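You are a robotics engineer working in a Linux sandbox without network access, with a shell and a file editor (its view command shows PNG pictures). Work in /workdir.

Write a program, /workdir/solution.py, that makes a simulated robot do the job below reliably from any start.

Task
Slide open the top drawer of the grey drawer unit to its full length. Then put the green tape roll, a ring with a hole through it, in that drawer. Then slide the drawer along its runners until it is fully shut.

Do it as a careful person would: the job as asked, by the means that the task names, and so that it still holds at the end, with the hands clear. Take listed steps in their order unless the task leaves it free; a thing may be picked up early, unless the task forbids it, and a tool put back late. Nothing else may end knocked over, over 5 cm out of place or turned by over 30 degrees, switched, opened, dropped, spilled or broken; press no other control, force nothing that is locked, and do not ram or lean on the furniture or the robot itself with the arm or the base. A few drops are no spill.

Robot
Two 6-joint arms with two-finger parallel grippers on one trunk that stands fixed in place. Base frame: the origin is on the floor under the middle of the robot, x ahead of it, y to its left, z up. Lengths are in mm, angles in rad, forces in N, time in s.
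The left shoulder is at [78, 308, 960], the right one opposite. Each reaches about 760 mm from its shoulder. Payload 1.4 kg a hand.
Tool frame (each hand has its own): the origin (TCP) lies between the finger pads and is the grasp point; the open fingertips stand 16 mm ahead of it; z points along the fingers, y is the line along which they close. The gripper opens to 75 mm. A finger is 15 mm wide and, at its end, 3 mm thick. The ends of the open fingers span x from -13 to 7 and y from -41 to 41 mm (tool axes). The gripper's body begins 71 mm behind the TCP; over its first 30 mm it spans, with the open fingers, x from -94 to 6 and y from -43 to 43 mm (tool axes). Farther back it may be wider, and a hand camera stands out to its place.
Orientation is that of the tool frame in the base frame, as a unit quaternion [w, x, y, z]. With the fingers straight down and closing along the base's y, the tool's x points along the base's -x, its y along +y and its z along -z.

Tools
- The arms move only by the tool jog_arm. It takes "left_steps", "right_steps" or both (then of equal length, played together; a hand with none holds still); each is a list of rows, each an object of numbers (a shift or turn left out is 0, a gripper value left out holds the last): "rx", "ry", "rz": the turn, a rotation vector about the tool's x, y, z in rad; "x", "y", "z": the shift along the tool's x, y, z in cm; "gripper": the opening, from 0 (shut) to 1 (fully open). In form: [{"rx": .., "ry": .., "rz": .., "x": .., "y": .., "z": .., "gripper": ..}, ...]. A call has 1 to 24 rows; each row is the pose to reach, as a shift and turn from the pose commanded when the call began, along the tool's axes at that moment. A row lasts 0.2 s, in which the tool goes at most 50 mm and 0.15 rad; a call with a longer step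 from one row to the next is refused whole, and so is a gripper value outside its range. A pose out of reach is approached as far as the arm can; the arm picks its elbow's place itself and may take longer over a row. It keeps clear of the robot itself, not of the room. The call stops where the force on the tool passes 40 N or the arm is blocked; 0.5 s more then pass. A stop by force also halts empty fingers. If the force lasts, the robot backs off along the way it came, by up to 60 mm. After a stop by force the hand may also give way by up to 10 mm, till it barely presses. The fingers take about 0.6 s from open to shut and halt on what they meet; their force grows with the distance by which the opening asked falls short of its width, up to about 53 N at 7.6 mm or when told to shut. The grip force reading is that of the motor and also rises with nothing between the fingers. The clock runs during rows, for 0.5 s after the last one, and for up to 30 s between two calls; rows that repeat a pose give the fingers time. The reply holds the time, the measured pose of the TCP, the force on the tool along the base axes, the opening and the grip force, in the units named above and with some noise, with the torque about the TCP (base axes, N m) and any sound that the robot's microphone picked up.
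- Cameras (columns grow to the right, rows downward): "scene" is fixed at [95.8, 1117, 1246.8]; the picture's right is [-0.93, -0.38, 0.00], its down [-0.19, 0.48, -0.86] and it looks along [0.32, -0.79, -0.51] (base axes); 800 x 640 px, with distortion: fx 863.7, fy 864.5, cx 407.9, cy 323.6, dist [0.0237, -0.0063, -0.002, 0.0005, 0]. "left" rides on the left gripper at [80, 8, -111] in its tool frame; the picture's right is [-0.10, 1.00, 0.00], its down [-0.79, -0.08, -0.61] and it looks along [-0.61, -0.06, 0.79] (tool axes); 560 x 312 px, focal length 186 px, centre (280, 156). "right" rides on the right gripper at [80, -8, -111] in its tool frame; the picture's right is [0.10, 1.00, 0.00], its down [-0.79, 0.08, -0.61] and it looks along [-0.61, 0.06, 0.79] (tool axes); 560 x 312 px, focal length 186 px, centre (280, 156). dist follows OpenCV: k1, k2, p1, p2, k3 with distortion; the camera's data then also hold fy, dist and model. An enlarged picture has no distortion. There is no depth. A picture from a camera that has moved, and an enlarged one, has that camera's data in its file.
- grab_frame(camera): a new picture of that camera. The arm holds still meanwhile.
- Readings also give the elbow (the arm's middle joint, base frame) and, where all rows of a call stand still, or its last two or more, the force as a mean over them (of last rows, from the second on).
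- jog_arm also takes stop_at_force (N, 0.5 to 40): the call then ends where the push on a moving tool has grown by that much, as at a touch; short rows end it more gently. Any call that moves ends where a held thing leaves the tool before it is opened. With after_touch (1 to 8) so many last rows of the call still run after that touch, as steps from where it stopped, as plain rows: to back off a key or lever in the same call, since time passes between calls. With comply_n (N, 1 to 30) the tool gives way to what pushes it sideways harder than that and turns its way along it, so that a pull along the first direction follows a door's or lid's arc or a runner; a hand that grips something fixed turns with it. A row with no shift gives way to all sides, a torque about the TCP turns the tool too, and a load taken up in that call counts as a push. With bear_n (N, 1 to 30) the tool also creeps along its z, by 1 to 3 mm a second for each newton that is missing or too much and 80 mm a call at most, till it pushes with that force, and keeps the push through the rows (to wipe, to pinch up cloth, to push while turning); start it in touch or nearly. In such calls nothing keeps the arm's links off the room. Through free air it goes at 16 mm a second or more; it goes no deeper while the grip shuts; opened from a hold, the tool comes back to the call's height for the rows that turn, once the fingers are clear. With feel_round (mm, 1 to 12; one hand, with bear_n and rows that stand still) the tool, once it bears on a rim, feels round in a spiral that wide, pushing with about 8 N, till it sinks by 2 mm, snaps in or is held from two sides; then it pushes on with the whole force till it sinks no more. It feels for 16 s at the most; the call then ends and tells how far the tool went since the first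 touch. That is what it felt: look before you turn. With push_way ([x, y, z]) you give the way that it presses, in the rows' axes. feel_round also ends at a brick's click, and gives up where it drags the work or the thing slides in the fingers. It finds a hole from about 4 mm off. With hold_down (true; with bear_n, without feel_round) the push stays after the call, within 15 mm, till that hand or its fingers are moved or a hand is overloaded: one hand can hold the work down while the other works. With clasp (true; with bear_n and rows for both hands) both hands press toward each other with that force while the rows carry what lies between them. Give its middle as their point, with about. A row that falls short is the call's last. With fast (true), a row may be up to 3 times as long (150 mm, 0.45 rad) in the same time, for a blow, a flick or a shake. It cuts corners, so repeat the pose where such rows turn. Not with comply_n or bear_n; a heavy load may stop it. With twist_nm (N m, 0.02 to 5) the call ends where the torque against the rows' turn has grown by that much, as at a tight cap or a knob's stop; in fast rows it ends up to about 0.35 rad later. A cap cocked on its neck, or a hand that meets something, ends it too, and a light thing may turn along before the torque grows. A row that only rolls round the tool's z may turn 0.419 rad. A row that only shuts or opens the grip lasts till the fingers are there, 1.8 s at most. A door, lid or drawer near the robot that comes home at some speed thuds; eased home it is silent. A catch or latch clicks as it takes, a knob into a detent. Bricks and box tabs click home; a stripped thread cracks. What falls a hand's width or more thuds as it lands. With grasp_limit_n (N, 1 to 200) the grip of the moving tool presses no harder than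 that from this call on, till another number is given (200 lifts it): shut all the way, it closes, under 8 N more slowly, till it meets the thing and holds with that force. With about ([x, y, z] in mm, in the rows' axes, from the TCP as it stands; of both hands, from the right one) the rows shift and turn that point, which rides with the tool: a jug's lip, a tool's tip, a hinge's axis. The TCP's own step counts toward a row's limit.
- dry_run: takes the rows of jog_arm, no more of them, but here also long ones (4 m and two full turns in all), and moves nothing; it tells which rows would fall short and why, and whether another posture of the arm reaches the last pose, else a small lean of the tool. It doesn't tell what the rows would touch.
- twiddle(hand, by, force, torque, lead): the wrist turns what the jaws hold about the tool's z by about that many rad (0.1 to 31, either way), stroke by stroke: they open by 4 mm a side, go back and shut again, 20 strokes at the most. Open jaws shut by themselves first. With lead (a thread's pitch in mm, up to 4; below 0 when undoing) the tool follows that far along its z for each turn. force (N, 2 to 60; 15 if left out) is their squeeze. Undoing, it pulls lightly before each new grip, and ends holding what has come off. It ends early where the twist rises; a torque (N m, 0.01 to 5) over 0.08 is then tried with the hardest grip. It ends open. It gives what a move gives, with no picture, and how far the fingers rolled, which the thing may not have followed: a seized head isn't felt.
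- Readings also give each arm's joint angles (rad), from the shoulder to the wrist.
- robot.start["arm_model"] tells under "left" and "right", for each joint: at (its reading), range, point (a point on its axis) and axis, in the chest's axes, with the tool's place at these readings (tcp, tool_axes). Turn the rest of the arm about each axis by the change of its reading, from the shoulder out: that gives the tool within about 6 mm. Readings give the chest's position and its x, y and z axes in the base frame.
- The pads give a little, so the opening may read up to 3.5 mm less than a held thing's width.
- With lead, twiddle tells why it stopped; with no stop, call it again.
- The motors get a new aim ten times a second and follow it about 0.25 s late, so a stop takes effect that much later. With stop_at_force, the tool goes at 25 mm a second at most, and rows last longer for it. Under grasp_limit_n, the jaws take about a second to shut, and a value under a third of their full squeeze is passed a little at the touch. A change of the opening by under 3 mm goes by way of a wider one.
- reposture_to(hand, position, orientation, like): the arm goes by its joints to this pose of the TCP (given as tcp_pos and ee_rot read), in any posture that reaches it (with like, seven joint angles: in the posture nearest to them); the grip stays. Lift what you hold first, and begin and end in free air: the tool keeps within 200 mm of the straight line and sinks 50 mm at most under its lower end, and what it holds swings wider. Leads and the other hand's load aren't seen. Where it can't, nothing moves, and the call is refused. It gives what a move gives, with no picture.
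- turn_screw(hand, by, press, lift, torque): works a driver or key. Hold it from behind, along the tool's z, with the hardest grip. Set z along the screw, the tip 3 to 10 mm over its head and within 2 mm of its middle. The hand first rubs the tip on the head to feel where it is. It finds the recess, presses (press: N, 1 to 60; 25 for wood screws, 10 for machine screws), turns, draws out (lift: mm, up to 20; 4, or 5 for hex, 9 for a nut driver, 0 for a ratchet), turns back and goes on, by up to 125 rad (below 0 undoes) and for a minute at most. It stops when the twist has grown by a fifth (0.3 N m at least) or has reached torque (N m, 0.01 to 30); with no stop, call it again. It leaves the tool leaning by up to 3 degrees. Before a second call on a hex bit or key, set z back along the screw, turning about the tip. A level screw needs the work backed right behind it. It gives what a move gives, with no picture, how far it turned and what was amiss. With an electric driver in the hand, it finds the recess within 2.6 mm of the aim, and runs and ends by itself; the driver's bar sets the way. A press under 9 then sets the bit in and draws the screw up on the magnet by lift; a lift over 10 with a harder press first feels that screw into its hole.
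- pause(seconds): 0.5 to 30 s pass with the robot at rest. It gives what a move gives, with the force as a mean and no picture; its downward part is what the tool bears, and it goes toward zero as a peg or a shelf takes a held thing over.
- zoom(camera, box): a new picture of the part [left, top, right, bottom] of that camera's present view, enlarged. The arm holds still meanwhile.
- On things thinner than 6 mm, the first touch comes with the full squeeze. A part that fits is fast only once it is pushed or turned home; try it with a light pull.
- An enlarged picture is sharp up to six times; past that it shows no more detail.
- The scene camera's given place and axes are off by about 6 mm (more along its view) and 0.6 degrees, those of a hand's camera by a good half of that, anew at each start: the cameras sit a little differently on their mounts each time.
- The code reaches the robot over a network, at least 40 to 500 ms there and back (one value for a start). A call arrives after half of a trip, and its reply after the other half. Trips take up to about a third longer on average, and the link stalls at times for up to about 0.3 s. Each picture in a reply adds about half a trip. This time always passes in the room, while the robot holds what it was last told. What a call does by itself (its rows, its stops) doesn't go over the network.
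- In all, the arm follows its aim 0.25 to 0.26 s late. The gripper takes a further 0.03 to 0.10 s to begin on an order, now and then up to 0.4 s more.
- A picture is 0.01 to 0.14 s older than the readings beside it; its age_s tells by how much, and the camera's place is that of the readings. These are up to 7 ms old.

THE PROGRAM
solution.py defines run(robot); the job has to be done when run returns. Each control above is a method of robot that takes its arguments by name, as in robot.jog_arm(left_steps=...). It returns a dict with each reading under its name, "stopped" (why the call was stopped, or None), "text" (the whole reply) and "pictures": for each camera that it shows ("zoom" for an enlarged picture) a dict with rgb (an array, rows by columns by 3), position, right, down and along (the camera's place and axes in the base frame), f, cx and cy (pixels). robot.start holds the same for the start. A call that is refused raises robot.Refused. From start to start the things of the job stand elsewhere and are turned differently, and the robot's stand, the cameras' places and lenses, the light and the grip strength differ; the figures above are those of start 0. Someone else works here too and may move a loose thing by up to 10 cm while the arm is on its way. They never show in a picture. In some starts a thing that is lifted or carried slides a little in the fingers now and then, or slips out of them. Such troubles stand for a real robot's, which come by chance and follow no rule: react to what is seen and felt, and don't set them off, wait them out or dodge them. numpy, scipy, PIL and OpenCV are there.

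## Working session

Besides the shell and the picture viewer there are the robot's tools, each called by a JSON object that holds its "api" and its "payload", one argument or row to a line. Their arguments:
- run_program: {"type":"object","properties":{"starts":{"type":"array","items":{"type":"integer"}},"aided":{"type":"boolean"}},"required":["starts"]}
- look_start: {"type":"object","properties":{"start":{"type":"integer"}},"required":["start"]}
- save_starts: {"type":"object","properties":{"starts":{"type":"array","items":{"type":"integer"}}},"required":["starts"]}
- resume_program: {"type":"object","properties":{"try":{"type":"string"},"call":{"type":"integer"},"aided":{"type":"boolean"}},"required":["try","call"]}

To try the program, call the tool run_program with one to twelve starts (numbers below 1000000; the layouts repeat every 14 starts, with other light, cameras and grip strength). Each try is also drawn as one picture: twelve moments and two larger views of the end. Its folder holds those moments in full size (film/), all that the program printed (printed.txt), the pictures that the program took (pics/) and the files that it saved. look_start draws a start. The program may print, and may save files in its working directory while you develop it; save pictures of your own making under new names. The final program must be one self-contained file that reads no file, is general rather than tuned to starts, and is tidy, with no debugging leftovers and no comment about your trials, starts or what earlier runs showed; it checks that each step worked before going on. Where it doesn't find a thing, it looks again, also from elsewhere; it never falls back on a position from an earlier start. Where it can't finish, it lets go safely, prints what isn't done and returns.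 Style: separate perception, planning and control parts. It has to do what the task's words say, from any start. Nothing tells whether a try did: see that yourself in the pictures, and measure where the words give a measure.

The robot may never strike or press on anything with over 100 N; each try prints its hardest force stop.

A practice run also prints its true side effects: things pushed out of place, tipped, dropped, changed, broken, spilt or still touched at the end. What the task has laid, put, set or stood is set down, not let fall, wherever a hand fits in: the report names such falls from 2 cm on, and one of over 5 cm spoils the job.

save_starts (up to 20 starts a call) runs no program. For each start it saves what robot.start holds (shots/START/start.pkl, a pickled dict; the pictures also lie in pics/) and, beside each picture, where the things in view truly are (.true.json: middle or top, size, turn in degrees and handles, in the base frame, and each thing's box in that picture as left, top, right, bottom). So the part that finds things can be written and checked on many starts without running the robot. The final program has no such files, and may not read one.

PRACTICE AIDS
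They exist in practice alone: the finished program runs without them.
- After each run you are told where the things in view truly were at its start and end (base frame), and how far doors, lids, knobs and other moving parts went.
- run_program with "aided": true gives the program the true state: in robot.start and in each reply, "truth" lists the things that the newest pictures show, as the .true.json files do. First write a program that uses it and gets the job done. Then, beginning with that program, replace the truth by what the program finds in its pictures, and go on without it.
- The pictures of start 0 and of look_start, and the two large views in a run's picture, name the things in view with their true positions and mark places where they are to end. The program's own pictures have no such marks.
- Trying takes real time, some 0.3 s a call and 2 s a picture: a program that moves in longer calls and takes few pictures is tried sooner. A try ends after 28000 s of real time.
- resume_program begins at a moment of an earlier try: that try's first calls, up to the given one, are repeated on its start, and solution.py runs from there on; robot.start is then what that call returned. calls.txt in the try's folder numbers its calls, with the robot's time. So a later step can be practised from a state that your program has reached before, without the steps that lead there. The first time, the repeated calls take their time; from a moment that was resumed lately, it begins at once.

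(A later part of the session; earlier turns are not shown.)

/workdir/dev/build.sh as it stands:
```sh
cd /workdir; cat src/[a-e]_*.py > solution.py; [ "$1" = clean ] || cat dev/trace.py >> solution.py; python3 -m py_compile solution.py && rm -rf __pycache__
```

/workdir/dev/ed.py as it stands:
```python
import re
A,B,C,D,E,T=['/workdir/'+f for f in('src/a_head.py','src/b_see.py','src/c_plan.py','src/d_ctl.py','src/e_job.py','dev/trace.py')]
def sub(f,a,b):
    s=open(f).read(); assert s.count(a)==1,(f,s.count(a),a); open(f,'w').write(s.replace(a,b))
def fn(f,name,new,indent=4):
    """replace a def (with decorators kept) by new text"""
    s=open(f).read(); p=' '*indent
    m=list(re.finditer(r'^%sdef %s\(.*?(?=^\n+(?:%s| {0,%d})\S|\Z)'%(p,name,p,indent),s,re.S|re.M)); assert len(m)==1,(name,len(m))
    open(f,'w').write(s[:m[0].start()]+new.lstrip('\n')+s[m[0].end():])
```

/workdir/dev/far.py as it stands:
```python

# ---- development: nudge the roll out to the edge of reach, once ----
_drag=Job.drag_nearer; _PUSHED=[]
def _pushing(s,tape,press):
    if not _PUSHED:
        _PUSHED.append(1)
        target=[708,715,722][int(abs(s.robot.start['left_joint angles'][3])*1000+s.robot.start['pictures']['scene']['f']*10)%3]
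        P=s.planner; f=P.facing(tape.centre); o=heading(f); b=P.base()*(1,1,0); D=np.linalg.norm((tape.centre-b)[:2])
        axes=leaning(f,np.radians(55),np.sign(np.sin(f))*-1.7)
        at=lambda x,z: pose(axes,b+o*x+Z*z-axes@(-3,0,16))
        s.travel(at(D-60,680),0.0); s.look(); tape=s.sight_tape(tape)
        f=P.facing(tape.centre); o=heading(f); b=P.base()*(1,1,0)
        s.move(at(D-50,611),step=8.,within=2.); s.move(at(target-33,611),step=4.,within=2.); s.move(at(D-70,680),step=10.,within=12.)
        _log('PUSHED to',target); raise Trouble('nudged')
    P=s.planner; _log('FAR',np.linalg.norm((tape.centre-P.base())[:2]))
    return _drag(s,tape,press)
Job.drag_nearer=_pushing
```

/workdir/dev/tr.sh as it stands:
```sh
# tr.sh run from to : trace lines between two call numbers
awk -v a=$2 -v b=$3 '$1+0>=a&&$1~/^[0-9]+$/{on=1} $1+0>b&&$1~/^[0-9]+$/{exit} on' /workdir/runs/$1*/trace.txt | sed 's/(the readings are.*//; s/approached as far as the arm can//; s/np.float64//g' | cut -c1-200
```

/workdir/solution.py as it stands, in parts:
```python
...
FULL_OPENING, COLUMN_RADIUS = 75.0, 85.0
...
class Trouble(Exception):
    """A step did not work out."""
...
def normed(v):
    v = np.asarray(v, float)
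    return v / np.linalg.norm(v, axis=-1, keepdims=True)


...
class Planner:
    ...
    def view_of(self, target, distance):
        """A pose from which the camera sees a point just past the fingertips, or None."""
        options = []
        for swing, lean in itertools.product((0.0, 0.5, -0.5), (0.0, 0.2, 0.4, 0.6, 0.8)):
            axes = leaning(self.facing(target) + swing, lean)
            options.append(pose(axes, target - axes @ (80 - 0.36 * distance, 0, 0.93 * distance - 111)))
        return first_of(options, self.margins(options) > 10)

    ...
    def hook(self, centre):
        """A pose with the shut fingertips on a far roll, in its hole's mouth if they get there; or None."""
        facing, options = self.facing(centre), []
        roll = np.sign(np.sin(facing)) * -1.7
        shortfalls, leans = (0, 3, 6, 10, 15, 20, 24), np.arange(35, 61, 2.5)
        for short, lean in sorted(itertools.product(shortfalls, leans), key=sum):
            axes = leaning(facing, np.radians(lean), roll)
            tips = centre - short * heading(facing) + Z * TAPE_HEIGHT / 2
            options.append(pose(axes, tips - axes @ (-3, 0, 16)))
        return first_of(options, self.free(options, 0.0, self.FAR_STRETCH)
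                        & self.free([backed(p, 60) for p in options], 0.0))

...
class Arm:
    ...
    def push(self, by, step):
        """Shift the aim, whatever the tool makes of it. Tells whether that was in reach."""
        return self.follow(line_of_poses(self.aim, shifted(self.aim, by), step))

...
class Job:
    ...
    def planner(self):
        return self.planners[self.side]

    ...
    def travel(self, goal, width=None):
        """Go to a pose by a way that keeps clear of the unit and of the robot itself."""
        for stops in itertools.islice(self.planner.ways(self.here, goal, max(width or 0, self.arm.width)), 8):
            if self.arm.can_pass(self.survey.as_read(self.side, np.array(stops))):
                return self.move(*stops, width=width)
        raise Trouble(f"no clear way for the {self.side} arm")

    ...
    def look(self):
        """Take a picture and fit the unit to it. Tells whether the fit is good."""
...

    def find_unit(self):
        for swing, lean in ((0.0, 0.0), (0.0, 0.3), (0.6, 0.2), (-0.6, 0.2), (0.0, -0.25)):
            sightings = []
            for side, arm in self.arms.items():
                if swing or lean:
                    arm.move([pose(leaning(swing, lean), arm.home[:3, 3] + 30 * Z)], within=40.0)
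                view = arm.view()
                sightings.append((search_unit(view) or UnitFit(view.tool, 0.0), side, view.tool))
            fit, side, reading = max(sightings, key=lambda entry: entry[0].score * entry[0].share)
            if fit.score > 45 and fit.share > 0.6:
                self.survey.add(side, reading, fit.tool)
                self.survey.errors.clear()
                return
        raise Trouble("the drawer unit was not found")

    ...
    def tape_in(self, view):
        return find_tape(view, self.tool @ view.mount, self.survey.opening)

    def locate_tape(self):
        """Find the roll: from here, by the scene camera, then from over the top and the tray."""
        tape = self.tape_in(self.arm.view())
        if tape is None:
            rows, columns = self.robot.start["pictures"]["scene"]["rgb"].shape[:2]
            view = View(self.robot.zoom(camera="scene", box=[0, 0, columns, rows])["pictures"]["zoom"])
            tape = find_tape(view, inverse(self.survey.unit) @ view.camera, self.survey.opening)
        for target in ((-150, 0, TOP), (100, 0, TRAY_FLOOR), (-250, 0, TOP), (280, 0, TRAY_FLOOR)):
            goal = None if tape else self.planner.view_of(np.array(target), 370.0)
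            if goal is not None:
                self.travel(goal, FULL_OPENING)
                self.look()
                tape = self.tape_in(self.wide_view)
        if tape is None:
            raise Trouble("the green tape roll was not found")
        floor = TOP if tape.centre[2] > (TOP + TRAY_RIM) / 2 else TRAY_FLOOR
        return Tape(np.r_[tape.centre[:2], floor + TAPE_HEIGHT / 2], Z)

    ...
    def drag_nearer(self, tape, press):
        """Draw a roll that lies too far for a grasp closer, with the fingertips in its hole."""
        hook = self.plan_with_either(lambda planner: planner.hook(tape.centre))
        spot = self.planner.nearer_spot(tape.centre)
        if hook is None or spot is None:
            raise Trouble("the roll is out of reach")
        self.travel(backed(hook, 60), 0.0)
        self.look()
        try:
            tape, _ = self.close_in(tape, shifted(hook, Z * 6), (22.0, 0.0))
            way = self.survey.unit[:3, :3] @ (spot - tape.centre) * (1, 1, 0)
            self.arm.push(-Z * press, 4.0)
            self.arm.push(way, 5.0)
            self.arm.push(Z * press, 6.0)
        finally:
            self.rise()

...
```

{"api": "run_program", "payload": {
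  "starts": [7,9,12,21,23,26],
  "aided": true
}}

```text
start 7: the program ran to its end; ended at 272 s after 168 calls; force stops 0; side effects: none; picture: runs/027_start7/film.png
truly, at the start (base frame, mm): top drawer unit drawer middle [765.0, -50.0, 503.0], slid to 0.0 (shut 0.0, open 455.0); insulating tape middle [707.0, -76.0, 609.0], turned -124.0 degrees; parts scale tare button middle [239.0, 380.0, 769.0], slid to -0.0 (shut 0.0, open 2.0); parts scale middle [325.0, 435.0, 759.0], turned -90.0 degrees; pliers middle [547.0, 423.0, 758.0], turned -30.0 degrees
truly, at the end (base frame, mm): top drawer unit drawer middle [765.0, -50.0, 503.0], slid to -0.0 (shut 0.0, open 455.0); parts scale tare button middle [239.0, 380.0, 769.0], slid to -0.0 (shut 0.0, open 2.0); parts scale middle [325.0, 435.0, 759.0], turned -90.0 degrees; pliers middle [547.0, 423.0, 758.0], turned -30.0 degrees
truly, parts that move: top drawer unit drawer slides from 0 (shut) to 455 (open) mm: 0 at the start, 0 to 433 on the way, -0 at the end; parts scale tare button slides from 0 (shut) to 2 (open) mm: -0 at the start, -0 to -0 on the way, -0 at the end; middle drawer unit drawer slides from 0 (shut) to 455 (open) mm: 0 at the start, 0 to 0 on the way, 0 at the end
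Done: find the drawer unit
  the robot's column stops the drawer about 433 of 455 mm out
Done: open the top drawer fully
  nudged
Done: put the green tape roll in the drawer
Done: shut the drawer

start 9: the program ran to its end; ended at 233 s after 156 calls; force stops 0; side effects: none; picture: runs/027_start9/film.png
truly, at the start (base frame, mm): top drawer unit drawer middle [815.0, -100.0, 503.0], slid to 0.0 (shut 0.0, open 455.0); insulating tape middle [702.0, -43.0, 609.0], turned -52.0 degrees; parts scale tare button middle [289.0, 330.0, 769.0], slid to -0.0 (shut 0.0, open 2.0); parts scale middle [375.0, 385.0, 759.0], turned -90.0 degrees; pliers middle [597.0, 373.0, 758.0], turned -30.0 degrees
truly, at the end (base frame, mm): top drawer unit drawer middle [815.0, -100.0, 503.0], slid to -0.0 (shut 0.0, open 455.0); insulating tape middle [1009.0, -149.0, 500.0], turned -71.0 degrees; parts scale tare button middle [289.0, 330.0, 769.0], slid to -0.0 (shut 0.0, open 2.0); parts scale middle [375.0, 385.0, 759.0], turned -90.0 degrees; pliers middle [597.0, 373.0, 758.0], turned -30.0 degrees
truly, parts that move: top drawer unit drawer slides from 0 (shut) to 455 (open) mm: 0 at the start, 0 to 455 on the way, -0 at the end; parts scale tare button slides from 0 (shut) to 2 (open) mm: -0 at the start, -0 to -0 on the way, -0 at the end; middle drawer unit drawer slides from 0 (shut) to 455 (open) mm: 0 at the start, 0 to 0 on the way, 0 at the end
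Done: find the drawer unit
Done: open the top drawer fully
  nudged
Done: put the green tape roll in the drawer
Done: shut the drawer

start 12: the program ran to its end; ended at 162 s after 86 calls; force stops 0; side effects: none; picture: runs/027_start12/film.png
truly, at the start (base frame, mm): top drawer unit drawer middle [815.0, -100.0, 503.0], slid to 0.0 (shut 0.0, open 455.0); insulating tape middle [708.0, -76.0, 609.0], turned 62.0 degrees; parts scale tare button middle [289.0, 330.0, 769.0], slid to -0.0 (shut 0.0, open 2.0); parts scale middle [375.0, 385.0, 759.0], turned -90.0 degrees; pliers middle [597.0, 373.0, 758.0], turned -30.0 degrees
truly, at the end (base frame, mm): top drawer unit drawer middle [360.0, -100.0, 503.0], slid to 455.0 (shut 0.0, open 455.0); insulating tape middle [752.0, -64.0, 609.0], turned 61.0 degrees; top drawer unit drawer inside top [420.0, -100.0, 490.0], turned -90.0 degrees; parts scale tare button middle [289.0, 330.0, 769.0], slid to -0.0 (shut 0.0, open 2.0); block battery middle [370.0, -190.0, 515.0], turned -90.0 degrees; parts scale middle [375.0, 385.0, 759.0], turned -90.0 degrees; mini screwdriver middle [446.0, -24.0, 494.0], turned -90.0 degrees; mini screwdriver middle [486.0, -24.0, 494.0], turned -87.0 degrees; insulating tape middle [576.0, -40.0, 500.0], turned -90.0 degrees; pliers middle [597.0, 373.0, 758.0], turned -30.0 degrees
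truly, parts that move: top drawer unit drawer slides from 0 (shut) to 455 (open) mm: 0 at the start, 0 to 455 on the way, 455 at the end; parts scale tare button slides from 0 (shut) to 2 (open) mm: -0 at the start, -0 to -0 on the way, -0 at the end; middle drawer unit drawer slides from 0 (shut) to 455 (open) mm: 0 at the start, 0 to 0 on the way, 0 at the end
Done: find the drawer unit
Done: open the top drawer fully
  the right arm stopped in row 10 (right hand): the arm was blocked; the commanded pose is now the measured one
  the roll is out of reach
  the roll is out of reach
  the roll is out of reach
  the roll is out of reach
  the roll is out of reach
  the roll is out of reach
  the roll is out of reach
Not done: put the green tape roll in the drawer
Not done: shut the drawer

start 21: the program ran to its end; ended at 317 s after 183 calls; force stops 0; side effects: none; picture: runs/027_start21/film.png
truly, at the start (base frame, mm): top drawer unit drawer middle [765.0, -50.0, 503.0], slid to 0.0 (shut 0.0, open 455.0); insulating tape middle [707.0, -76.0, 609.0], turned -124.0 degrees; parts scale middle [325.0, 435.0, 759.0], turned -90.0 degrees; pliers middle [547.0, 423.0, 758.0], turned -30.0 degrees
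truly, at the end (base frame, mm): top drawer unit drawer middle [765.0, -50.0, 503.0], slid to -0.0 (shut 0.0, open 455.0); insulating tape middle [933.0, -102.0, 500.0], turned -150.0 degrees; parts scale middle [325.0, 435.0, 759.0], turned -90.0 degrees; pliers middle [547.0, 423.0, 758.0], turned -30.0 degrees
truly, parts that move: top drawer unit drawer slides from 0 (shut) to 455 (open) mm: 0 at the start, 0 to 433 on the way, -0 at the end; middle drawer unit drawer slides from 0 (shut) to 455 (open) mm: 0 at the start, 0 to 0 on the way, 0 at the end
Done: find the drawer unit
  the robot's column stops the drawer about 433 of 455 mm out
Done: open the top drawer fully
  nudged
Done: put the green tape roll in the drawer
solution.py:49: RuntimeWarning: invalid value encountered in divide
  return v / np.linalg.norm(v, axis=-1, keepdims=True)
Done: shut the drawer

start 23: the program ran to its end; ended at 315 s after 183 calls; force stops 0; side effects: none; picture: runs/027_start23/film.png
truly, at the start (base frame, mm): top drawer unit drawer middle [815.0, -100.0, 503.0], slid to 0.0 (shut 0.0, open 455.0); insulating tape middle [702.0, -43.0, 609.0], turned -52.0 degrees; parts scale tare button middle [289.0, 330.0, 769.0], slid to -0.0 (shut 0.0, open 2.0); parts scale middle [375.0, 385.0, 759.0], turned -90.0 degrees; pliers middle [597.0, 373.0, 758.0], turned -30.0 degrees
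truly, at the end (base frame, mm): top drawer unit drawer middle [815.0, -100.0, 503.0], slid to 0.2 (shut 0.0, open 455.0); insulating tape middle [1001.0, -148.0, 500.0], turned -71.0 degrees; parts scale tare button middle [289.0, 330.0, 769.0], slid to -0.0 (shut 0.0, open 2.0); parts scale middle [375.0, 385.0, 759.0], turned -90.0 degrees; pliers middle [597.0, 373.0, 758.0], turned -30.0 degrees
truly, parts that move: top drawer unit drawer slides from 0 (shut) to 455 (open) mm: 0 at the start, 0 to 455 on the way, 0.2 at the end; parts scale tare button slides from 0 (shut) to 2 (open) mm: -0 at the start, -0 to -0 on the way, -0 at the end; middle drawer unit drawer slides from 0 (shut) to 455 (open) mm: 0 at the start, 0 to 0 on the way, 0 at the end
Done: find the drawer unit
Done: open the top drawer fully
  nudged
  the roll is out of reach
  the roll is out of reach
Done: put the green tape roll in the drawer
Done: shut the drawer

start 26: the program ran to its end; ended at 293 s after 175 calls; force stops 0; side effects: none; picture: runs/027_start26/film.png
truly, at the start (base frame, mm): top drawer unit drawer middle [815.0, -100.0, 503.0], slid to 0.0 (shut 0.0, open 455.0); insulating tape middle [708.0, -76.0, 609.0], turned 62.0 degrees; parts scale middle [375.0, 385.0, 759.0], turned -90.0 degrees; pliers middle [597.0, 373.0, 758.0], turned -30.0 degrees
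truly, at the end (base frame, mm): top drawer unit drawer middle [815.0, -100.0, 503.0], slid to 0.0 (shut 0.0, open 455.0); parts scale middle [375.0, 385.0, 759.0], turned -90.0 degrees; pliers middle [597.0, 373.0, 758.0], turned -30.0 degrees
truly, parts that move: top drawer unit drawer slides from 0 (shut) to 455 (open) mm: 0 at the start, 0 to 455 on the way, 0 at the end; middle drawer unit drawer slides from 0 (shut) to 455 (open) mm: 0 at the start, 0 to 0 on the way, 0 at the end
Done: find the drawer unit
Done: open the top drawer fully
  nudged
Done: put the green tape roll in the drawer
Done: shut the drawer
```

```bash
cd /workdir; sh dev/build.sh clean; cmp solution.py dev/final_v1.py && echo "clean build restored"; for s in 7 9 12 21 23 26; do echo "== $s"; grep -E "PUSHED|FAR|^!!| hook " runs/027_start$s/trace.txt | cut -c1-130 | uniq | head -14; done; grep -n "normed(" solution.py | cut -c1-150
```

```text
clean build restored
== 7
PUSHED to 708
FAR 714.8188227512857
 hook right [-177. 24.6 628.5] lean 55 az 105
== 9
PUSHED to 708
FAR 712.0894771843431
 hook right [-124.7 -55.4 628.5] lean 55 az 107
== 12
FAR 762.3629544952236
!! drag_nearer the roll is out of reach
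FAR 734.9470840206499
!! drag_nearer the roll is out of reach
FAR 734.9553085069521
!! drag_nearer the roll is out of reach
FAR 735.7676131698462
!! drag_nearer the roll is out of reach
FAR 735.2636005890071
!! drag_nearer the roll is out of reach
FAR 735.5501143391261
!! drag_nearer the roll is out of reach
FAR 734.7140019535425
!! drag_nearer the roll is out of reach
== 21
PUSHED to 708
FAR 711.3646092162676
 hook right [-184.6 28.4 627.9] lean 57 az 105
== 23
PUSHED to 722
FAR 728.818871590811
!! drag_nearer the roll is out of reach
FAR 728.7352593005702
!! drag_nearer the roll is out of reach
FAR 728.0524997966611
 hook right [-125.9 -55. 627.3] lean 60 az 108
== 26
PUSHED to 708
FAR 711.0546839676597
 hook right [-124.3 -19.4 627.9] lean 57 az 105
47:def normed(v):
222:        side = radius * normed(np.cross(b - a, eye - a - X * opening * moves))
274:            if (view.project(camera, points[i] + normed(inside - a + 1e-9)) - pixels[i]) @ normal < 0:
453:        normals = normed(along[:, ::-1] * (1, -1))
529:    toward = normed(view.rays(camera, middle_of(patch)))
678:        out = normed((wrist - self.base) * (1, 1, 0))
680:        hand = normed(z - across * dot(z, across)[:, None])
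1050:            pressing = np.linalg.norm(self.lag - self.usual_lag) > 22 or -self.force @ normed(miss) > 18
```

```bash
cd /workdir; sh dev/tr.sh 027_start12 62 82 | cut -c1-190; echo ......; grep -n "stroke -1" runs/027_start21/trace.txt | head -1; awk '/>> stroke -1/{on=1} on' runs/027_start21/trace.txt | sed 's/np.float64//g' | cut -c1-150 | head -80
```

```text
62 t115 r 4 [96. 47.1 730.8] lag [0.6 3.4 -5.3] [-0.2 0.9 -0.1] F [9 5 2] w 0.0 
63 t116 r 1 [94.3 49.6 724.1] lag [3.9 5.2 -6.7] [-0.6 1.1 -0.3] F [-1 0 2] w 0.0 
64 FIT score 187 share 0.84 open 459.6 true 455.0 chg [0.3 -0.2 0.2] [1.7 2. 1.2 1.3] yaw 178.8 mount [-1.1 3.9 2.7]
>> locate_tape
65 TAPE (([-133.9, -24.5, 609.5]), [0.03, 0.02, 1.0]) true (([-134., -24., 609.]), 0) (([-2., -60., 500.]), 0)
>> pick
67 t125 r 24 [27.3 28.6 690.9] lag [-2.4 2. 3.7] [-0.2 -0.9 -0.1] F [0 0 -1] w 0.0 
68 t128 r 10 [-63.8 0.5 694.6] lag [1.1 -1.3 -7. ] [0.8 -0.3 0.3] F [3 1 3] w 0.0 
69 t129 r 1 [-65.2 -3.2 689.3] lag [2. -1. -6.8] [0.8 -0.3 0.3] F [4 1 4] w 0.0 
70 FIT score 87 share 0.83 open 455.0 true 455.0 chg [0.3 0.2 -1.8] [4.2 11.9 12.6 0. ] yaw 178.7 mount [-1.1 3.9 2.7]
71 TAPE (([-132.4, -24.8, 613.8]), [0.04, 0.0, 1.0]) true (([-134., -24., 609.]), 0)
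72 t134 r 11 [-74.3 -5. 621.9] lag [3.4 -1.3 -5.7] [0.5 0.2 -0.1] F [5 1 5] w 0.0 
73 t135 r 1 [-72.3 -8. 620.4] lag [3. -0.1 -5.6] [0.4 0.1 -0. ] F [4 2 4] w 0.0 
74 t138 r 14 [-115.4 -22.4 607.9] lag [-4.6 -2.4 7. ] [-1.2 0.1 -0. ] F [-1 0 -2] w 0.0 
75 t140 r 4 [-124.1 -24.7 624. ] lag [-3.4 -2.2 3.6] [0.5 -0. 0. ] F [-2 -1 -2] w 0.0 ['right hand out of reach, : row 3 (row 3: the arm is stretched; short by 5.0 mm and 0.0 rad)']
76 t143 r 10 [-31.7 3.3 664.5] lag [-19.7 -3.4 20.1] [-3.3 0.4 -0.3] F [3 1 1] w 0.0 stopped in row 10 (right hand): the arm was blocked; the commanded pose is now the measured one 
>> locate_tape
77 TAPE (([-209.1, -39.5, 638.6]), [0.05, 0.03, 1.0]) true (([-178., -36., 609.]), 0) (([-2., -60., 500.]), 0)
>> pick
FAR 762.3629544952236
>> drag_nearer 18.0
!! drag_nearer the roll is out of reach
>> locate_tape
78 TAPE (([-182.2, -33.4, 611.8]), [0.02, 0.01, 1.0]) true (([-178., -36., 609.]), 0) (([-2., -60., 500.]), 0)
>> pick
FAR 734.9470840206499
>> drag_nearer 18.0
!! drag_nearer the roll is out of reach
>> locate_tape
79 TAPE (([-182.2, -33.4, 611.8]), [0.03, 0.01, 1.0]) true (([-178., -36., 609.]), 0) (([-2., -60., 500.]), 0)
>> pick
FAR 734.9553085069521
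>> drag_nearer 18.0
!! drag_nearer the roll is out of reach
>> locate_tape
80 TAPE (([-183. , -33.5, 610.3]), [-0.01, 0.02, 1.0]) true (([-178., -36., 609.]), 0) (([-2., -60., 500.]), 0)
>> pick
FAR 735.7676131698462
>> drag_nearer 18.0
!! drag_nearer the roll is out of reach
>> locate_tape
81 TAPE (([-182.5, -33.5, 611.6]), [0.03, 0.01, 1.0]) true (([-178., -36., 609.]), 0) (([-2., -60., 500.]), 0)
>> pick
FAR 735.2636005890071
>> drag_nearer 18.0
!! drag_nearer the roll is out of reach
>> locate_tape
82 TAPE (([-182.8, -33.4, 611.5]), [0.02, 0.01, 1.0]) true (([-178., -36., 609.]), 0) (([-2., -60., 500.]), 0)
>> pick
FAR 735.5501143391261
>> drag_nearer 18.0
!! drag_nearer the roll is out of reach
>> locate_tape
......
141:>> stroke -1
>> stroke -1
>> choose_hold -1
 HOLD right 85.0 340.0 [0. 172. 536.] [-0.0, 0.0, -1.0] [1.0, -0.0, -0.0] 325.0
>> take_hold
122 t217 r 10 [321.6 170.4 596.3] lag [-0.1 0.2 -1.8] [-0.2 -0.3 -0.1] F [0 -2 -2] w 51.5 
123 t218 r 1 [321.1 170.7 593.6] lag [3.8 1.5 -4.4] [0.1 0.6 -0.1] F [-1 -1 3] w 51.5 
124 FIT score 92 share 0.69 open 434.9 true 433.0 chg [1.8 1. -2.1] [-12.4 3.5 4.5 2. ] yaw -179.4 mount [1.6 -0.9 2.4]
125 t221 r 4 [327.6 175.2 564.1] lag [1.2 -1.7 -2.5] [-0.6 0. -0.3] F [-1 1 3] w 51.5 
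126 t222 r 1 [327.4 172.7 564.2] lag [-1.2 -2.5 -0.7] [-0.6 -0.1 0.1] F [1 3 -1] w 51.5 
127 t223 r 1 [327. 173.1 564.1] lag [-3. -3.5 1.1] [-0.7 -0.3 0. ] F [3 1 -3] w 51.5 
128 t224 r 1 [326.1 171.8 565.4] lag [-3.7 -3.1 1.4] [-0.7 -0.4 0.1] F [1 1 -1] w 51.5 
129 t226 r 4 [320.5 169. 540.4] lag [0.9 -0.1 -3. ] [-0.5 0. 0.1] F [-1 0 2] w 51.5 
130 t227 r 1 [324.8 171.3 534.7] lag [1.1 0.6 -1.7] [-0.3 0.1 -0.1] F [-1 -3 2] w 51.5 
131 t229 r 1 [324.3 170.7 534.6] lag [1.6 1.2 -1.6] [-0.1 0.3 -0.1] F [-1 -2 1] w 12.2 
>> slide -1 240.0
132 t230 r 5 [323.6 171.6 534.8] lag [-9.7 0.3 -1.8] [0. -0.9 0.1] F [4 -5 1] w 12.3 
133 t232 r 5 [322. 172. 534.5] lag [-20.1 -0.1 -1.5] [0.1 -2.8 0.1] F [7 -6 1] w 12.3 
134 t234 r 5 [316.1 171.2 534.3] lag [-26.2 0.6 -1.3] [0.1 -3.9 0.1] F [6 -5 0] w 12.3 
135 t240 r 24 [89.9 173.7 534.8] lag [-31.8 -1.9 -1.8] [-0.5 -6. 0. ] F [14 2 8] w 12.2 
136 t241 r 1 [83.6 174.2 535. ] lag [-31.2 -2.3 -2. ] [-0.5 -6. 0. ] F [13 2 9] w 12.2 
137 t243 r 6 [85.1 173.7 534.2] lag [-1.4 0.6 0.3] [-0.3 -0.4 0. ] F [-7 -2 0] w 12.2 
138 t245 r 1 [85.5 173.3 534.2] lag [-1.8 1. 0.3] [-0.5 -0.5 0. ] F [0 0 -1] w 51.9 
139 t247 r 4 [86.3 174.6 584.2] lag [-2.6 -0.3 5.3] [-0.2 -0.1 0. ] F [-4 -1 -5] w 51.9 
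>> stroke -1
>> choose_hold -1
 HOLD right 90.0 335.0 [-52.5 60. 546. ] [-0.0, 0.0, -1.0] [0.0, 1.0, -0.0] None
>> take_hold
141 t253 r 18 [145. 62.5 614.6] lag [-3.1 -2.4 4. ] [0.4 -0.4 -0.3] F [0 -1 -1] w 66.0 
142 t254 r 1 [145.7 61.7 617.4] lag [-7. -4.1 5.6] [0.9 -0.6 -0.3] F [2 3 -1] w 66.0 
143 FIT score 85 share 0.67 open 193.0 true 199.1 chg [-0.3 -0.1 0.2] [0.2 4.8 -12. -1.2] yaw -179.5 mount [1.6 -0.9 2.4]
145 t257 r 1 [138.2 59.8 618.5] lag [-4.7 -3.9 5.1] [0.6 -0.2 -0.1] F [-1 0 -3] w 66.0 
146 FIT score 99 share 0.66 open 196.0 true 199.1 chg [0.1 -0.4 -0.1] [1.8 -1.1 2.2 3. ] yaw -179.5 mount [1.6 -0.9 2.4]
147 t260 r 3 [139.5 57.7 601. ] lag [-0.6 -1.7 -3. ] [0.4 0. -0.1] F [3 2 2] w 66.0 
148 t261 r 1 [138.5 56.7 594.7] lag [4.5 1.6 -4.7] [-0.2 0.4 -0.1] F [3 2 4] w 66.0 
149 t262 r 1 [143.1 59.3 592. ] lag [4.4 2. -3.6] [-0.1 0.4 -0.1] F [-1 0 0] w 66.0 
150 t264 r 6 [148.5 61.8 546.2] lag [-0.6 0.2 -3.8] [0.2 0. -0.1] F [2 3 3] w 66.0 
151 t266 r 1 [140.9 57.7 546.2] lag [2. 2.5 -4. ] [-0.3 0.5 -0.2] F [3 2 3] w 66.0 
152 t267 r 1 [143. 58.1 545.3] lag [-0.1 2.1 -3.1] [0.2 0.6 -0.2] F [2 1 3] w 30.2 
>> slide -1 106.01
153 t269 r 5 [137. 58.6 545.3] lag [-6.1 1.7 -3.1] [0.6 0. 0.1] F [7 3 5] w 30.2 
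154 t271 r 5 [124.9 58.9 545.5] lag [-6. 1.4 -3.3] [0.6 -0.1 0.1] F [8 3 5] w 30.2 
155 t273 r 9 [36. 60.1 546.1] lag [-5. 0.1 -3.9] [0.7 -0.4 0.2] F [2 0 2] w 30.2 
156 t276 r 1 [36.7 59.3 546.2] lag [-5.7 0.9 -4. ] [0.7 -0.5 0.4] F [0 0 0] w 66.1 
157 t278 r 6 [35.3 59.2 613.3] lag [-2. -2. 7.5] [0.4 -0.3 0.1] F [-5 -3 -5] w 66.1 
>> stroke -1
>> choose_hold -1
 HOLD right -25.0 130.0 [0. 0. 516.] [-0.57, 0.0, -0.82] [0.0, 1.0, -0.0] None
>> take_hold
159 t282 r 7 [118.6 -0.1 621.4] lag [-0.8 -1.9 2.6] [0.6 -0.2 0.3] F [-1 0 0] w 38.0 
160 FIT score 109 share 0.81 open 92.0 true 92.6 chg [-0.8 -0.4 0.4] [3. 2.4 1. 3. ] yaw -179.5 mount [1.6 -0.9 2.4]
162 t285 r 3 [121.3 0.1 566.9] lag [0.5 -2.1 -2. ] [0.5 0.2 0.2] F [2 2 4] w 38.0 
163 t286 r 1 [123.2 -0.9 562.2] lag [0.9 -1.2 -3.2] [0.2 0.3 0.2] F [0 1 4] w 38.0 
164 FIT score 142 share 0.81 open 93.5 true 92.6 chg [-0.2 0.1 0.2] [-0.8 1.6 -1.2 1.5] yaw -179.6 mount [1.6 -0.9 2.4]
165 t288 r 2 [110. -3. 541.8] lag [1.7 1.8 -4.4] [-0.2 0.5 -0.3] F [3 3 5] w 38.0 
166 t289 r 1 [110.8 -2.5 540.8] lag [1.6 4.4 -4.6] [-0.2 0.4 -0.2] F [-1 -2 -1] w 38.0 
167 t291 r 4 [93.8 1.4 515.5] lag [1.3 3. -4.1] [-0.6 0.2 -0.4] F [3 3 4] w 38.0 
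168 t292 r 1 [92.9 1.3 516.3] lag [2.2 3.1 -4.9] [-0.7 0.1 -0.2] F [2 1 4] w 11.4 
>> slide -1 118.51
169 t294 r 5 [87.8 2.1 516.2] lag [-4.7 2.2 -4.8] [0. -0.6 -0. ] F [5 3 7] w 11.4 
170 t296 r 5 [76.9 2.4 516.1] lag [-5.8 2. -4.7] [0.2 -0.7 0. ] F [7 2 8] w 11.4 
171 t298 r 5 [31.6 3.4 516.4] lag [-8. 1. -5.] [0.4 -0.9 0. ] F [6 3 6] w 11.4 
172 t300 r 5 [16.3 3.3 516.4] lag [-4.7 1. -5. ] [0.5 -1. 0. ] F [7 4 8] w 11.4 
173 t301 r 5 [-0.2 3.3 516.4] lag [-0.2 1. -5. ] [-0.1 -0.3 -0. ] F [4 3 5] w 11.4 ['heard: click']
174 t303 r 4 [-1.3 3.7 516.3] lag [-5.1 0.7 -4.9] [0.9 -1.1 0.1] F [10 5 9] w 11.4 
175 t305 r 1 [-0.9 2.8 516.9] lag [-5.5 1.6 -5.5] [0.9 -1.1 0.1] F [1 0 0] w 37.5 
176 t307 r 4 [28.8 7.5 547.9] lag [-3.7 -3.2 8.5] [1. -0.3 0.5] F [-4 -4 -5] w 37.5 
177 t308 r 1 [29.6 2.8 564.5] lag [-2.6 -3.3 6. ] [0.6 -0. 0.3] F [-2 0 -3] w 37.5 
179 t309 r 1 [29.6 2.8 564.5] lag [-2.6 -3.3 6. ] [0.6 -0. 0.3] F [-2 -2 -4] w 37.5 
180 FIT score 122 share 0.72 open -0.6 true -0.0 chg [0.3 -0.2 0.1] [1.1 -1.5 1.6 -1. ] yaw -179.6 mount [1.6 -0.9 2.4]
>> clear_hand
182 t316 r 21 [143.2 177.6 877.3] lag [-4.1 0.2 5.5] [-0.5 -0.8 0.3] F [6 0 -2] w 74.8 
183 t317 r 1 [138.1 178.6 885. ] lag [-2.7 0.9 3. ] [-0.5 -0.3 0.1] F [1 0 -1] w 74.8 
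cpu 45.177220733
```

```bash
cd /workdir/dev; python3 - <<'E'
from ed import *
sub(D,"""            pressing = np.linalg.norm(self.lag - self.usual_lag) > 22 or -self.force @ normed(miss) > 18
            if np.linalg.norm(miss) <= within or pressing or not self.push(gain * miss, step):
                break
""","""            if np.linalg.norm(miss) <= within:
                break
            pressing = np.linalg.norm(self.lag - self.usual_lag) > 22 or -self.force @ normed(miss) > 18
            if pressing or not self.push(gain * miss, step):
                break
""")
sub(E,"""            goal = None if tape else self.planner.view_of(np.array(target), 370.0)
            if goal is not None:
                self.travel(goal, FULL_OPENING)
                self.look()
                tape = self.tape_in(self.wide_view)
""","""            if tape is None and self.look_toward(np.array(target)):
                tape = self.tape_in(self.wide_view)
""")
sub(E,"""    def find_unit(self):
""",'''    def look_toward(self, point):
        """Look at a point from above it. Tells whether the arm has a pose for that."""
        goal = self.planner.view_of(point, 370.0)
        if goal is not None:
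            self.travel(goal, FULL_OPENING)
            self.look()
        return goal is not None

    def find_unit(self):
''')
sub(E,"""        if hook is None or spot is None:
            raise Trouble("the roll is out of reach")
""","""        if hook is None or spot is None:
            self.look_toward(tape.centre)
            raise Trouble("the roll lies beyond the fingertips' reach")
""")
E
cd ..; sed -i 's/target=\[708,715,722\]\[.*\]$/target=724/' dev/far.py; grep -n "target=" dev/far.py; sh dev/build.sh; cat dev/far.py >> solution.py
```

```text
7:        target=724
```

{"api": "run_program", "payload": {
  "starts": [12,23,21],
  "aided": true
}}

```text
start 12: the program ran to its end; ended at 189 s after 108 calls; force stops 0; side effects: none; picture: runs/028_start12/film.png
truly, at the start (base frame, mm): top drawer unit drawer middle [815.0, -100.0, 503.0], slid to 0.0 (shut 0.0, open 455.0); insulating tape middle [708.0, -76.0, 609.0], turned 62.0 degrees; parts scale tare button middle [289.0, 330.0, 769.0], slid to -0.0 (shut 0.0, open 2.0); parts scale middle [375.0, 385.0, 759.0], turned -90.0 degrees; pliers middle [597.0, 373.0, 758.0], turned -30.0 degrees
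truly, at the end (base frame, mm): top drawer unit drawer middle [360.0, -100.0, 503.0], slid to 455.0 (shut 0.0, open 455.0); insulating tape middle [753.0, -62.0, 609.0], turned 62.0 degrees; top drawer unit drawer inside top [420.0, -100.0, 490.0], turned -90.0 degrees; parts scale tare button middle [289.0, 330.0, 769.0], slid to -0.0 (shut 0.0, open 2.0); block battery middle [370.0, -190.0, 515.0], turned -90.0 degrees; parts scale middle [375.0, 385.0, 759.0], turned -90.0 degrees; mini screwdriver middle [446.0, -24.0, 494.0], turned -90.0 degrees; mini screwdriver middle [486.0, -24.0, 494.0], turned -87.0 degrees; insulating tape middle [576.0, -40.0, 500.0], turned -90.0 degrees; pliers middle [597.0, 373.0, 758.0], turned -30.0 degrees
truly, parts that move: top drawer unit drawer slides from 0 (shut) to 455 (open) mm: 0 at the start, 0 to 455 on the way, 455 at the end; parts scale tare button slides from 0 (shut) to 2 (open) mm: -0 at the start, -0 to -0 on the way, -0 at the end; middle drawer unit drawer slides from 0 (shut) to 455 (open) mm: 0 at the start, 0 to 0 on the way, 0 at the end
Done: find the drawer unit
Done: open the top drawer fully
  nudged
  the roll lies beyond the fingertips' reach
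  the roll lies beyond the fingertips' reach
  the roll lies beyond the fingertips' reach
  the roll lies beyond the fingertips' reach
  the roll lies beyond the fingertips' reach
  the roll lies beyond the fingertips' reach
  the roll lies beyond the fingertips' reach
Not done: put the green tape roll in the drawer
Not done: shut the drawer

start 23: the program ran to its end; ended at 183 s after 104 calls; force stops 0; side effects: none; picture: runs/028_start23/film.png
truly, at the start (base frame, mm): top drawer unit drawer middle [815.0, -100.0, 503.0], slid to 0.0 (shut 0.0, open 455.0); insulating tape middle [702.0, -43.0, 609.0], turned -52.0 degrees; parts scale tare button middle [289.0, 330.0, 769.0], slid to -0.0 (shut 0.0, open 2.0); parts scale middle [375.0, 385.0, 759.0], turned -90.0 degrees; pliers middle [597.0, 373.0, 758.0], turned -30.0 degrees
truly, at the end (base frame, mm): top drawer unit drawer middle [360.0, -100.0, 503.0], slid to 455.0 (shut 0.0, open 455.0); insulating tape middle [733.0, -34.0, 609.0], turned -57.0 degrees; top drawer unit drawer inside top [420.0, -100.0, 490.0], turned -90.0 degrees; parts scale tare button middle [289.0, 330.0, 769.0], slid to -0.0 (shut 0.0, open 2.0); parts scale middle [375.0, 385.0, 759.0], turned -90.0 degrees; block battery middle [370.0, -190.0, 515.0], turned -90.0 degrees; usb stick middle [290.0, -180.0, 495.0], turned -70.0 degrees; pliers middle [597.0, 373.0, 758.0], turned -30.0 degrees; mini screwdriver middle [433.0, -24.0, 494.0], turned -87.0 degrees
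truly, parts that move: top drawer unit drawer slides from 0 (shut) to 455 (open) mm: 0 at the start, 0 to 455 on the way, 455 at the end; parts scale tare button slides from 0 (shut) to 2 (open) mm: -0 at the start, -0 to -0 on the way, -0 at the end; middle drawer unit drawer slides from 0 (shut) to 455 (open) mm: 0 at the start, 0 to 0 on the way, 0 at the end
Done: find the drawer unit
Done: open the top drawer fully
  nudged
  the roll lies beyond the fingertips' reach
  the roll lies beyond the fingertips' reach
  the roll lies beyond the fingertips' reach
  the roll lies beyond the fingertips' reach
  the roll lies beyond the fingertips' reach
  the roll lies beyond the fingertips' reach
  the roll lies beyond the fingertips' reach
Not done: put the green tape roll in the drawer
Not done: shut the drawer

start 21: the program ran to its end; ended at 185 s after 104 calls; force stops 0; side effects: none; picture: runs/028_start21/film.png
truly, at the start (base frame, mm): top drawer unit drawer middle [765.0, -50.0, 503.0], slid to 0.0 (shut 0.0, open 455.0); insulating tape middle [707.0, -76.0, 609.0], turned -124.0 degrees; parts scale middle [325.0, 435.0, 759.0], turned -90.0 degrees; pliers middle [547.0, 423.0, 758.0], turned -30.0 degrees
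truly, at the end (base frame, mm): top drawer unit drawer middle [332.0, -50.0, 503.0], slid to 433.0 (shut 0.0, open 455.0); insulating tape middle [741.0, -65.0, 609.0], turned -120.0 degrees; top drawer unit drawer inside top [392.0, -50.0, 490.0], turned -90.0 degrees; parts scale middle [325.0, 435.0, 759.0], turned -90.0 degrees; block battery middle [342.0, -140.0, 515.0], turned -90.0 degrees; pliers middle [547.0, 423.0, 758.0], turned -30.0 degrees; usb stick middle [262.0, -130.0, 495.0], turned -70.0 degrees
truly, parts that move: top drawer unit drawer slides from 0 (shut) to 455 (open) mm: 0 at the start, 0 to 433 on the way, 433 at the end; middle drawer unit drawer slides from 0 (shut) to 455 (open) mm: 0 at the start, 0 to 0 on the way, 0 at the end
Done: find the drawer unit
  the robot's column stops the drawer about 433 of 455 mm out
Done: open the top drawer fully
  nudged
  the roll lies beyond the fingertips' reach
  the roll lies beyond the fingertips' reach
  the roll lies beyond the fingertips' reach
  the roll lies beyond the fingertips' reach
  the roll lies beyond the fingertips' reach
  the roll lies beyond the fingertips' reach
  the roll lies beyond the fingertips' reach
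Not done: put the green tape roll in the drawer
Not done: shut the drawer
```

```bash
cd /workdir; sh dev/build.sh clean; for d in runs/028_*; do echo "== $d"; grep -E "PUSHED|FAR|^!!| hook " $d/trace.txt | cut -c1-110 | head -18; done
```

```text
== runs/028_start12
PUSHED to 724
FAR 737.6655296460638
!! drag_nearer the roll lies beyond the fingertips' reach
FAR 739.1213434351814
!! drag_nearer the roll lies beyond the fingertips' reach
FAR 737.6459128172688
!! drag_nearer the roll lies beyond the fingertips' reach
FAR 736.9992915170243
!! drag_nearer the roll lies beyond the fingertips' reach
FAR 737.2162617931615
!! drag_nearer the roll lies beyond the fingertips' reach
FAR 736.6042201157916
!! drag_nearer the roll lies beyond the fingertips' reach
FAR 737.0614423626001
!! drag_nearer the roll lies beyond the fingertips' reach
== runs/028_start21
PUSHED to 724
FAR 729.654960894723
!! drag_nearer the roll lies beyond the fingertips' reach
FAR 734.4821662159395
!! drag_nearer the roll lies beyond the fingertips' reach
FAR 731.8072719671885
!! drag_nearer the roll lies beyond the fingertips' reach
FAR 732.4099017932613
!! drag_nearer the roll lies beyond the fingertips' reach
FAR 732.3336503144794
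!! drag_nearer the roll lies beyond the fingertips' reach
FAR 733.8650431535729
!! drag_nearer the roll lies beyond the fingertips' reach
FAR 730.6725215125903
!! drag_nearer the roll lies beyond the fingertips' reach
== runs/028_start23
PUSHED to 724
FAR 730.7620012788564
!! drag_nearer the roll lies beyond the fingertips' reach
FAR 731.4741763218635
!! drag_nearer the roll lies beyond the fingertips' reach
FAR 730.2516285538246
!! drag_nearer the roll lies beyond the fingertips' reach
FAR 732.4973935421428
!! drag_nearer the roll lies beyond the fingertips' reach
FAR 731.4836640338524
!! drag_nearer the roll lies beyond the fingertips' reach
FAR 734.5637262321932
!! drag_nearer the roll lies beyond the fingertips' reach
FAR 732.141836473062
!! drag_nearer the roll lies beyond the fingertips' reach
```

```bash
cd /workdir/dev; python3 - <<'E'
from ed import *
sub(C,"shortfalls, leans = (0, 3, 6, 10, 15, 20, 24), np.arange(35, 61, 2.5)","shortfalls, leans = (0, 3, 6, 10, 15, 20, 24, 29, 35), np.arange(35, 61, 2.5)")
E
cd ..; sh dev/build.sh; cat dev/far.py >> solution.py
```

```text
(no output)
```

{"api": "run_program", "payload": {
  "starts": [12,23,21],
  "aided": true
}}

```text
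start 12: the program ran to its end; ended at 157 s after 82 calls; force stops 1, the hardest at 40 N; side effects: none; picture: runs/029_start12/film.png
truly, at the start (base frame, mm): top drawer unit drawer middle [815.0, -100.0, 503.0], slid to 0.0 (shut 0.0, open 455.0); insulating tape middle [708.0, -76.0, 609.0], turned 62.0 degrees; parts scale tare button middle [289.0, 330.0, 769.0], slid to -0.0 (shut 0.0, open 2.0); parts scale middle [375.0, 385.0, 759.0], turned -90.0 degrees; pliers middle [597.0, 373.0, 758.0], turned -30.0 degrees
truly, at the end (base frame, mm): top drawer unit drawer middle [360.0, -100.0, 503.0], slid to 455.0 (shut 0.0, open 455.0); insulating tape middle [753.0, -63.0, 609.0], turned 61.0 degrees; top drawer unit drawer inside top [420.0, -100.0, 490.0], turned -90.0 degrees; insulating tape middle [576.0, -40.0, 500.0], turned -90.0 degrees; mini screwdriver middle [486.0, -24.0, 494.0], turned -87.0 degrees; parts scale tare button middle [289.0, 330.0, 769.0], slid to -0.0 (shut 0.0, open 2.0); mini screwdriver middle [446.0, -24.0, 494.0], turned -90.0 degrees; middle drawer unit drawer middle [811.0, -100.0, 348.0], slid to 0.0 (shut 0.0, open 455.0); parts scale middle [375.0, 385.0, 759.0], turned -90.0 degrees; pliers middle [597.0, 373.0, 758.0], turned -30.0 degrees
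truly, parts that move: top drawer unit drawer slides from 0 (shut) to 455 (open) mm: 0 at the start, 0 to 455 on the way, 455 at the end; parts scale tare button slides from 0 (shut) to 2 (open) mm: -0 at the start, -0 to -0 on the way, -0 at the end; middle drawer unit drawer slides from 0 (shut) to 455 (open) mm: 0 at the start, 0 to 0 on the way, 0 at the end
Done: find the drawer unit
Done: open the top drawer fully
  the right arm stopped in row 5 (right hand): the force on the tool passed its limit at 40 N (the readings are from after the stop); the commanded pose is now the measured one
  no clear way for the right arm
  no clear way for the right arm
  no clear way for the right arm
  no clear way for the right arm
  no clear way for the right arm
  no clear way for the right arm
  no clear way for the right arm
  no clear way for the right arm
  no clear way for the right arm
Not done: put the green tape roll in the drawer
Not done: shut the drawer

start 23: the program ran to its end; ended at 285 s after 163 calls; force stops 0; side effects: none; picture: runs/029_start23/film.png
truly, at the start (base frame, mm): top drawer unit drawer middle [815.0, -100.0, 503.0], slid to 0.0 (shut 0.0, open 455.0); insulating tape middle [702.0, -43.0, 609.0], turned -52.0 degrees; parts scale tare button middle [289.0, 330.0, 769.0], slid to -0.0 (shut 0.0, open 2.0); parts scale middle [375.0, 385.0, 759.0], turned -90.0 degrees; pliers middle [597.0, 373.0, 758.0], turned -30.0 degrees
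truly, at the end (base frame, mm): top drawer unit drawer middle [814.0, -100.0, 503.0], slid to 0.3 (shut 0.0, open 455.0); insulating tape middle [992.0, -150.0, 500.0], turned -48.0 degrees; parts scale tare button middle [289.0, 330.0, 769.0], slid to -0.0 (shut 0.0, open 2.0); parts scale middle [375.0, 385.0, 759.0], turned -90.0 degrees; pliers middle [597.0, 373.0, 758.0], turned -30.0 degrees
truly, parts that move: top drawer unit drawer slides from 0 (shut) to 455 (open) mm: 0 at the start, 0 to 455 on the way, 0.3 at the end; parts scale tare button slides from 0 (shut) to 2 (open) mm: -0 at the start, -0 to -0 on the way, -0 at the end; middle drawer unit drawer slides from 0 (shut) to 455 (open) mm: 0 at the start, 0 to 0 on the way, 0 at the end
Done: find the drawer unit
Done: open the top drawer fully
  nudged
Done: put the green tape roll in the drawer
Done: shut the drawer

start 21: the program ran to its end; ended at 305 s after 174 calls; force stops 0; side effects: none; picture: runs/029_start21/film.png
truly, at the start (base frame, mm): top drawer unit drawer middle [765.0, -50.0, 503.0], slid to 0.0 (shut 0.0, open 455.0); insulating tape middle [707.0, -76.0, 609.0], turned -124.0 degrees; parts scale middle [325.0, 435.0, 759.0], turned -90.0 degrees; pliers middle [547.0, 423.0, 758.0], turned -30.0 degrees
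truly, at the end (base frame, mm): top drawer unit drawer middle [765.0, -50.0, 503.0], slid to 0.1 (shut 0.0, open 455.0); insulating tape middle [867.0, -123.0, 500.0], turned -127.0 degrees; parts scale middle [325.0, 435.0, 759.0], turned -90.0 degrees; pliers middle [547.0, 423.0, 758.0], turned -30.0 degrees
truly, parts that move: top drawer unit drawer slides from 0 (shut) to 455 (open) mm: 0 at the start, 0 to 433 on the way, 0.1 at the end; middle drawer unit drawer slides from 0 (shut) to 455 (open) mm: 0 at the start, 0 to 0 on the way, 0 at the end
Done: find the drawer unit
  the robot's column stops the drawer about 433 of 455 mm out
Done: open the top drawer fully
  nudged
Done: put the green tape roll in the drawer
Done: shut the drawer
```

```bash
cd /workdir; sh dev/build.sh clean; for d in runs/029_*; do echo "== $d"; grep -E "PUSHED|FAR|^!!| hook " $d/trace.txt | cut -c1-110 | head -24; done
```

```text
== runs/029_start12
FAR 733.5806248289925
!! drag_nearer no clear way for the right arm
FAR 740.4812282198644
!! drag_nearer no clear way for the right arm
FAR 740.4149769589268
!! drag_nearer no clear way for the right arm
FAR 740.4928675934872
!! drag_nearer no clear way for the right arm
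FAR 740.7335400571968
!! drag_nearer no clear way for the right arm
FAR 740.7122494075575
!! drag_nearer no clear way for the right arm
FAR 740.7336503262828
!! drag_nearer no clear way for the right arm
!! clear_hand no clear way for the right arm
!! clear_hand no clear way for the right arm
== runs/029_start21
PUSHED to 724
FAR 645.0989212084652
 hook right [-119.9 3.4 632.3] lean 35 az 106
== runs/029_start23
PUSHED to 724
```

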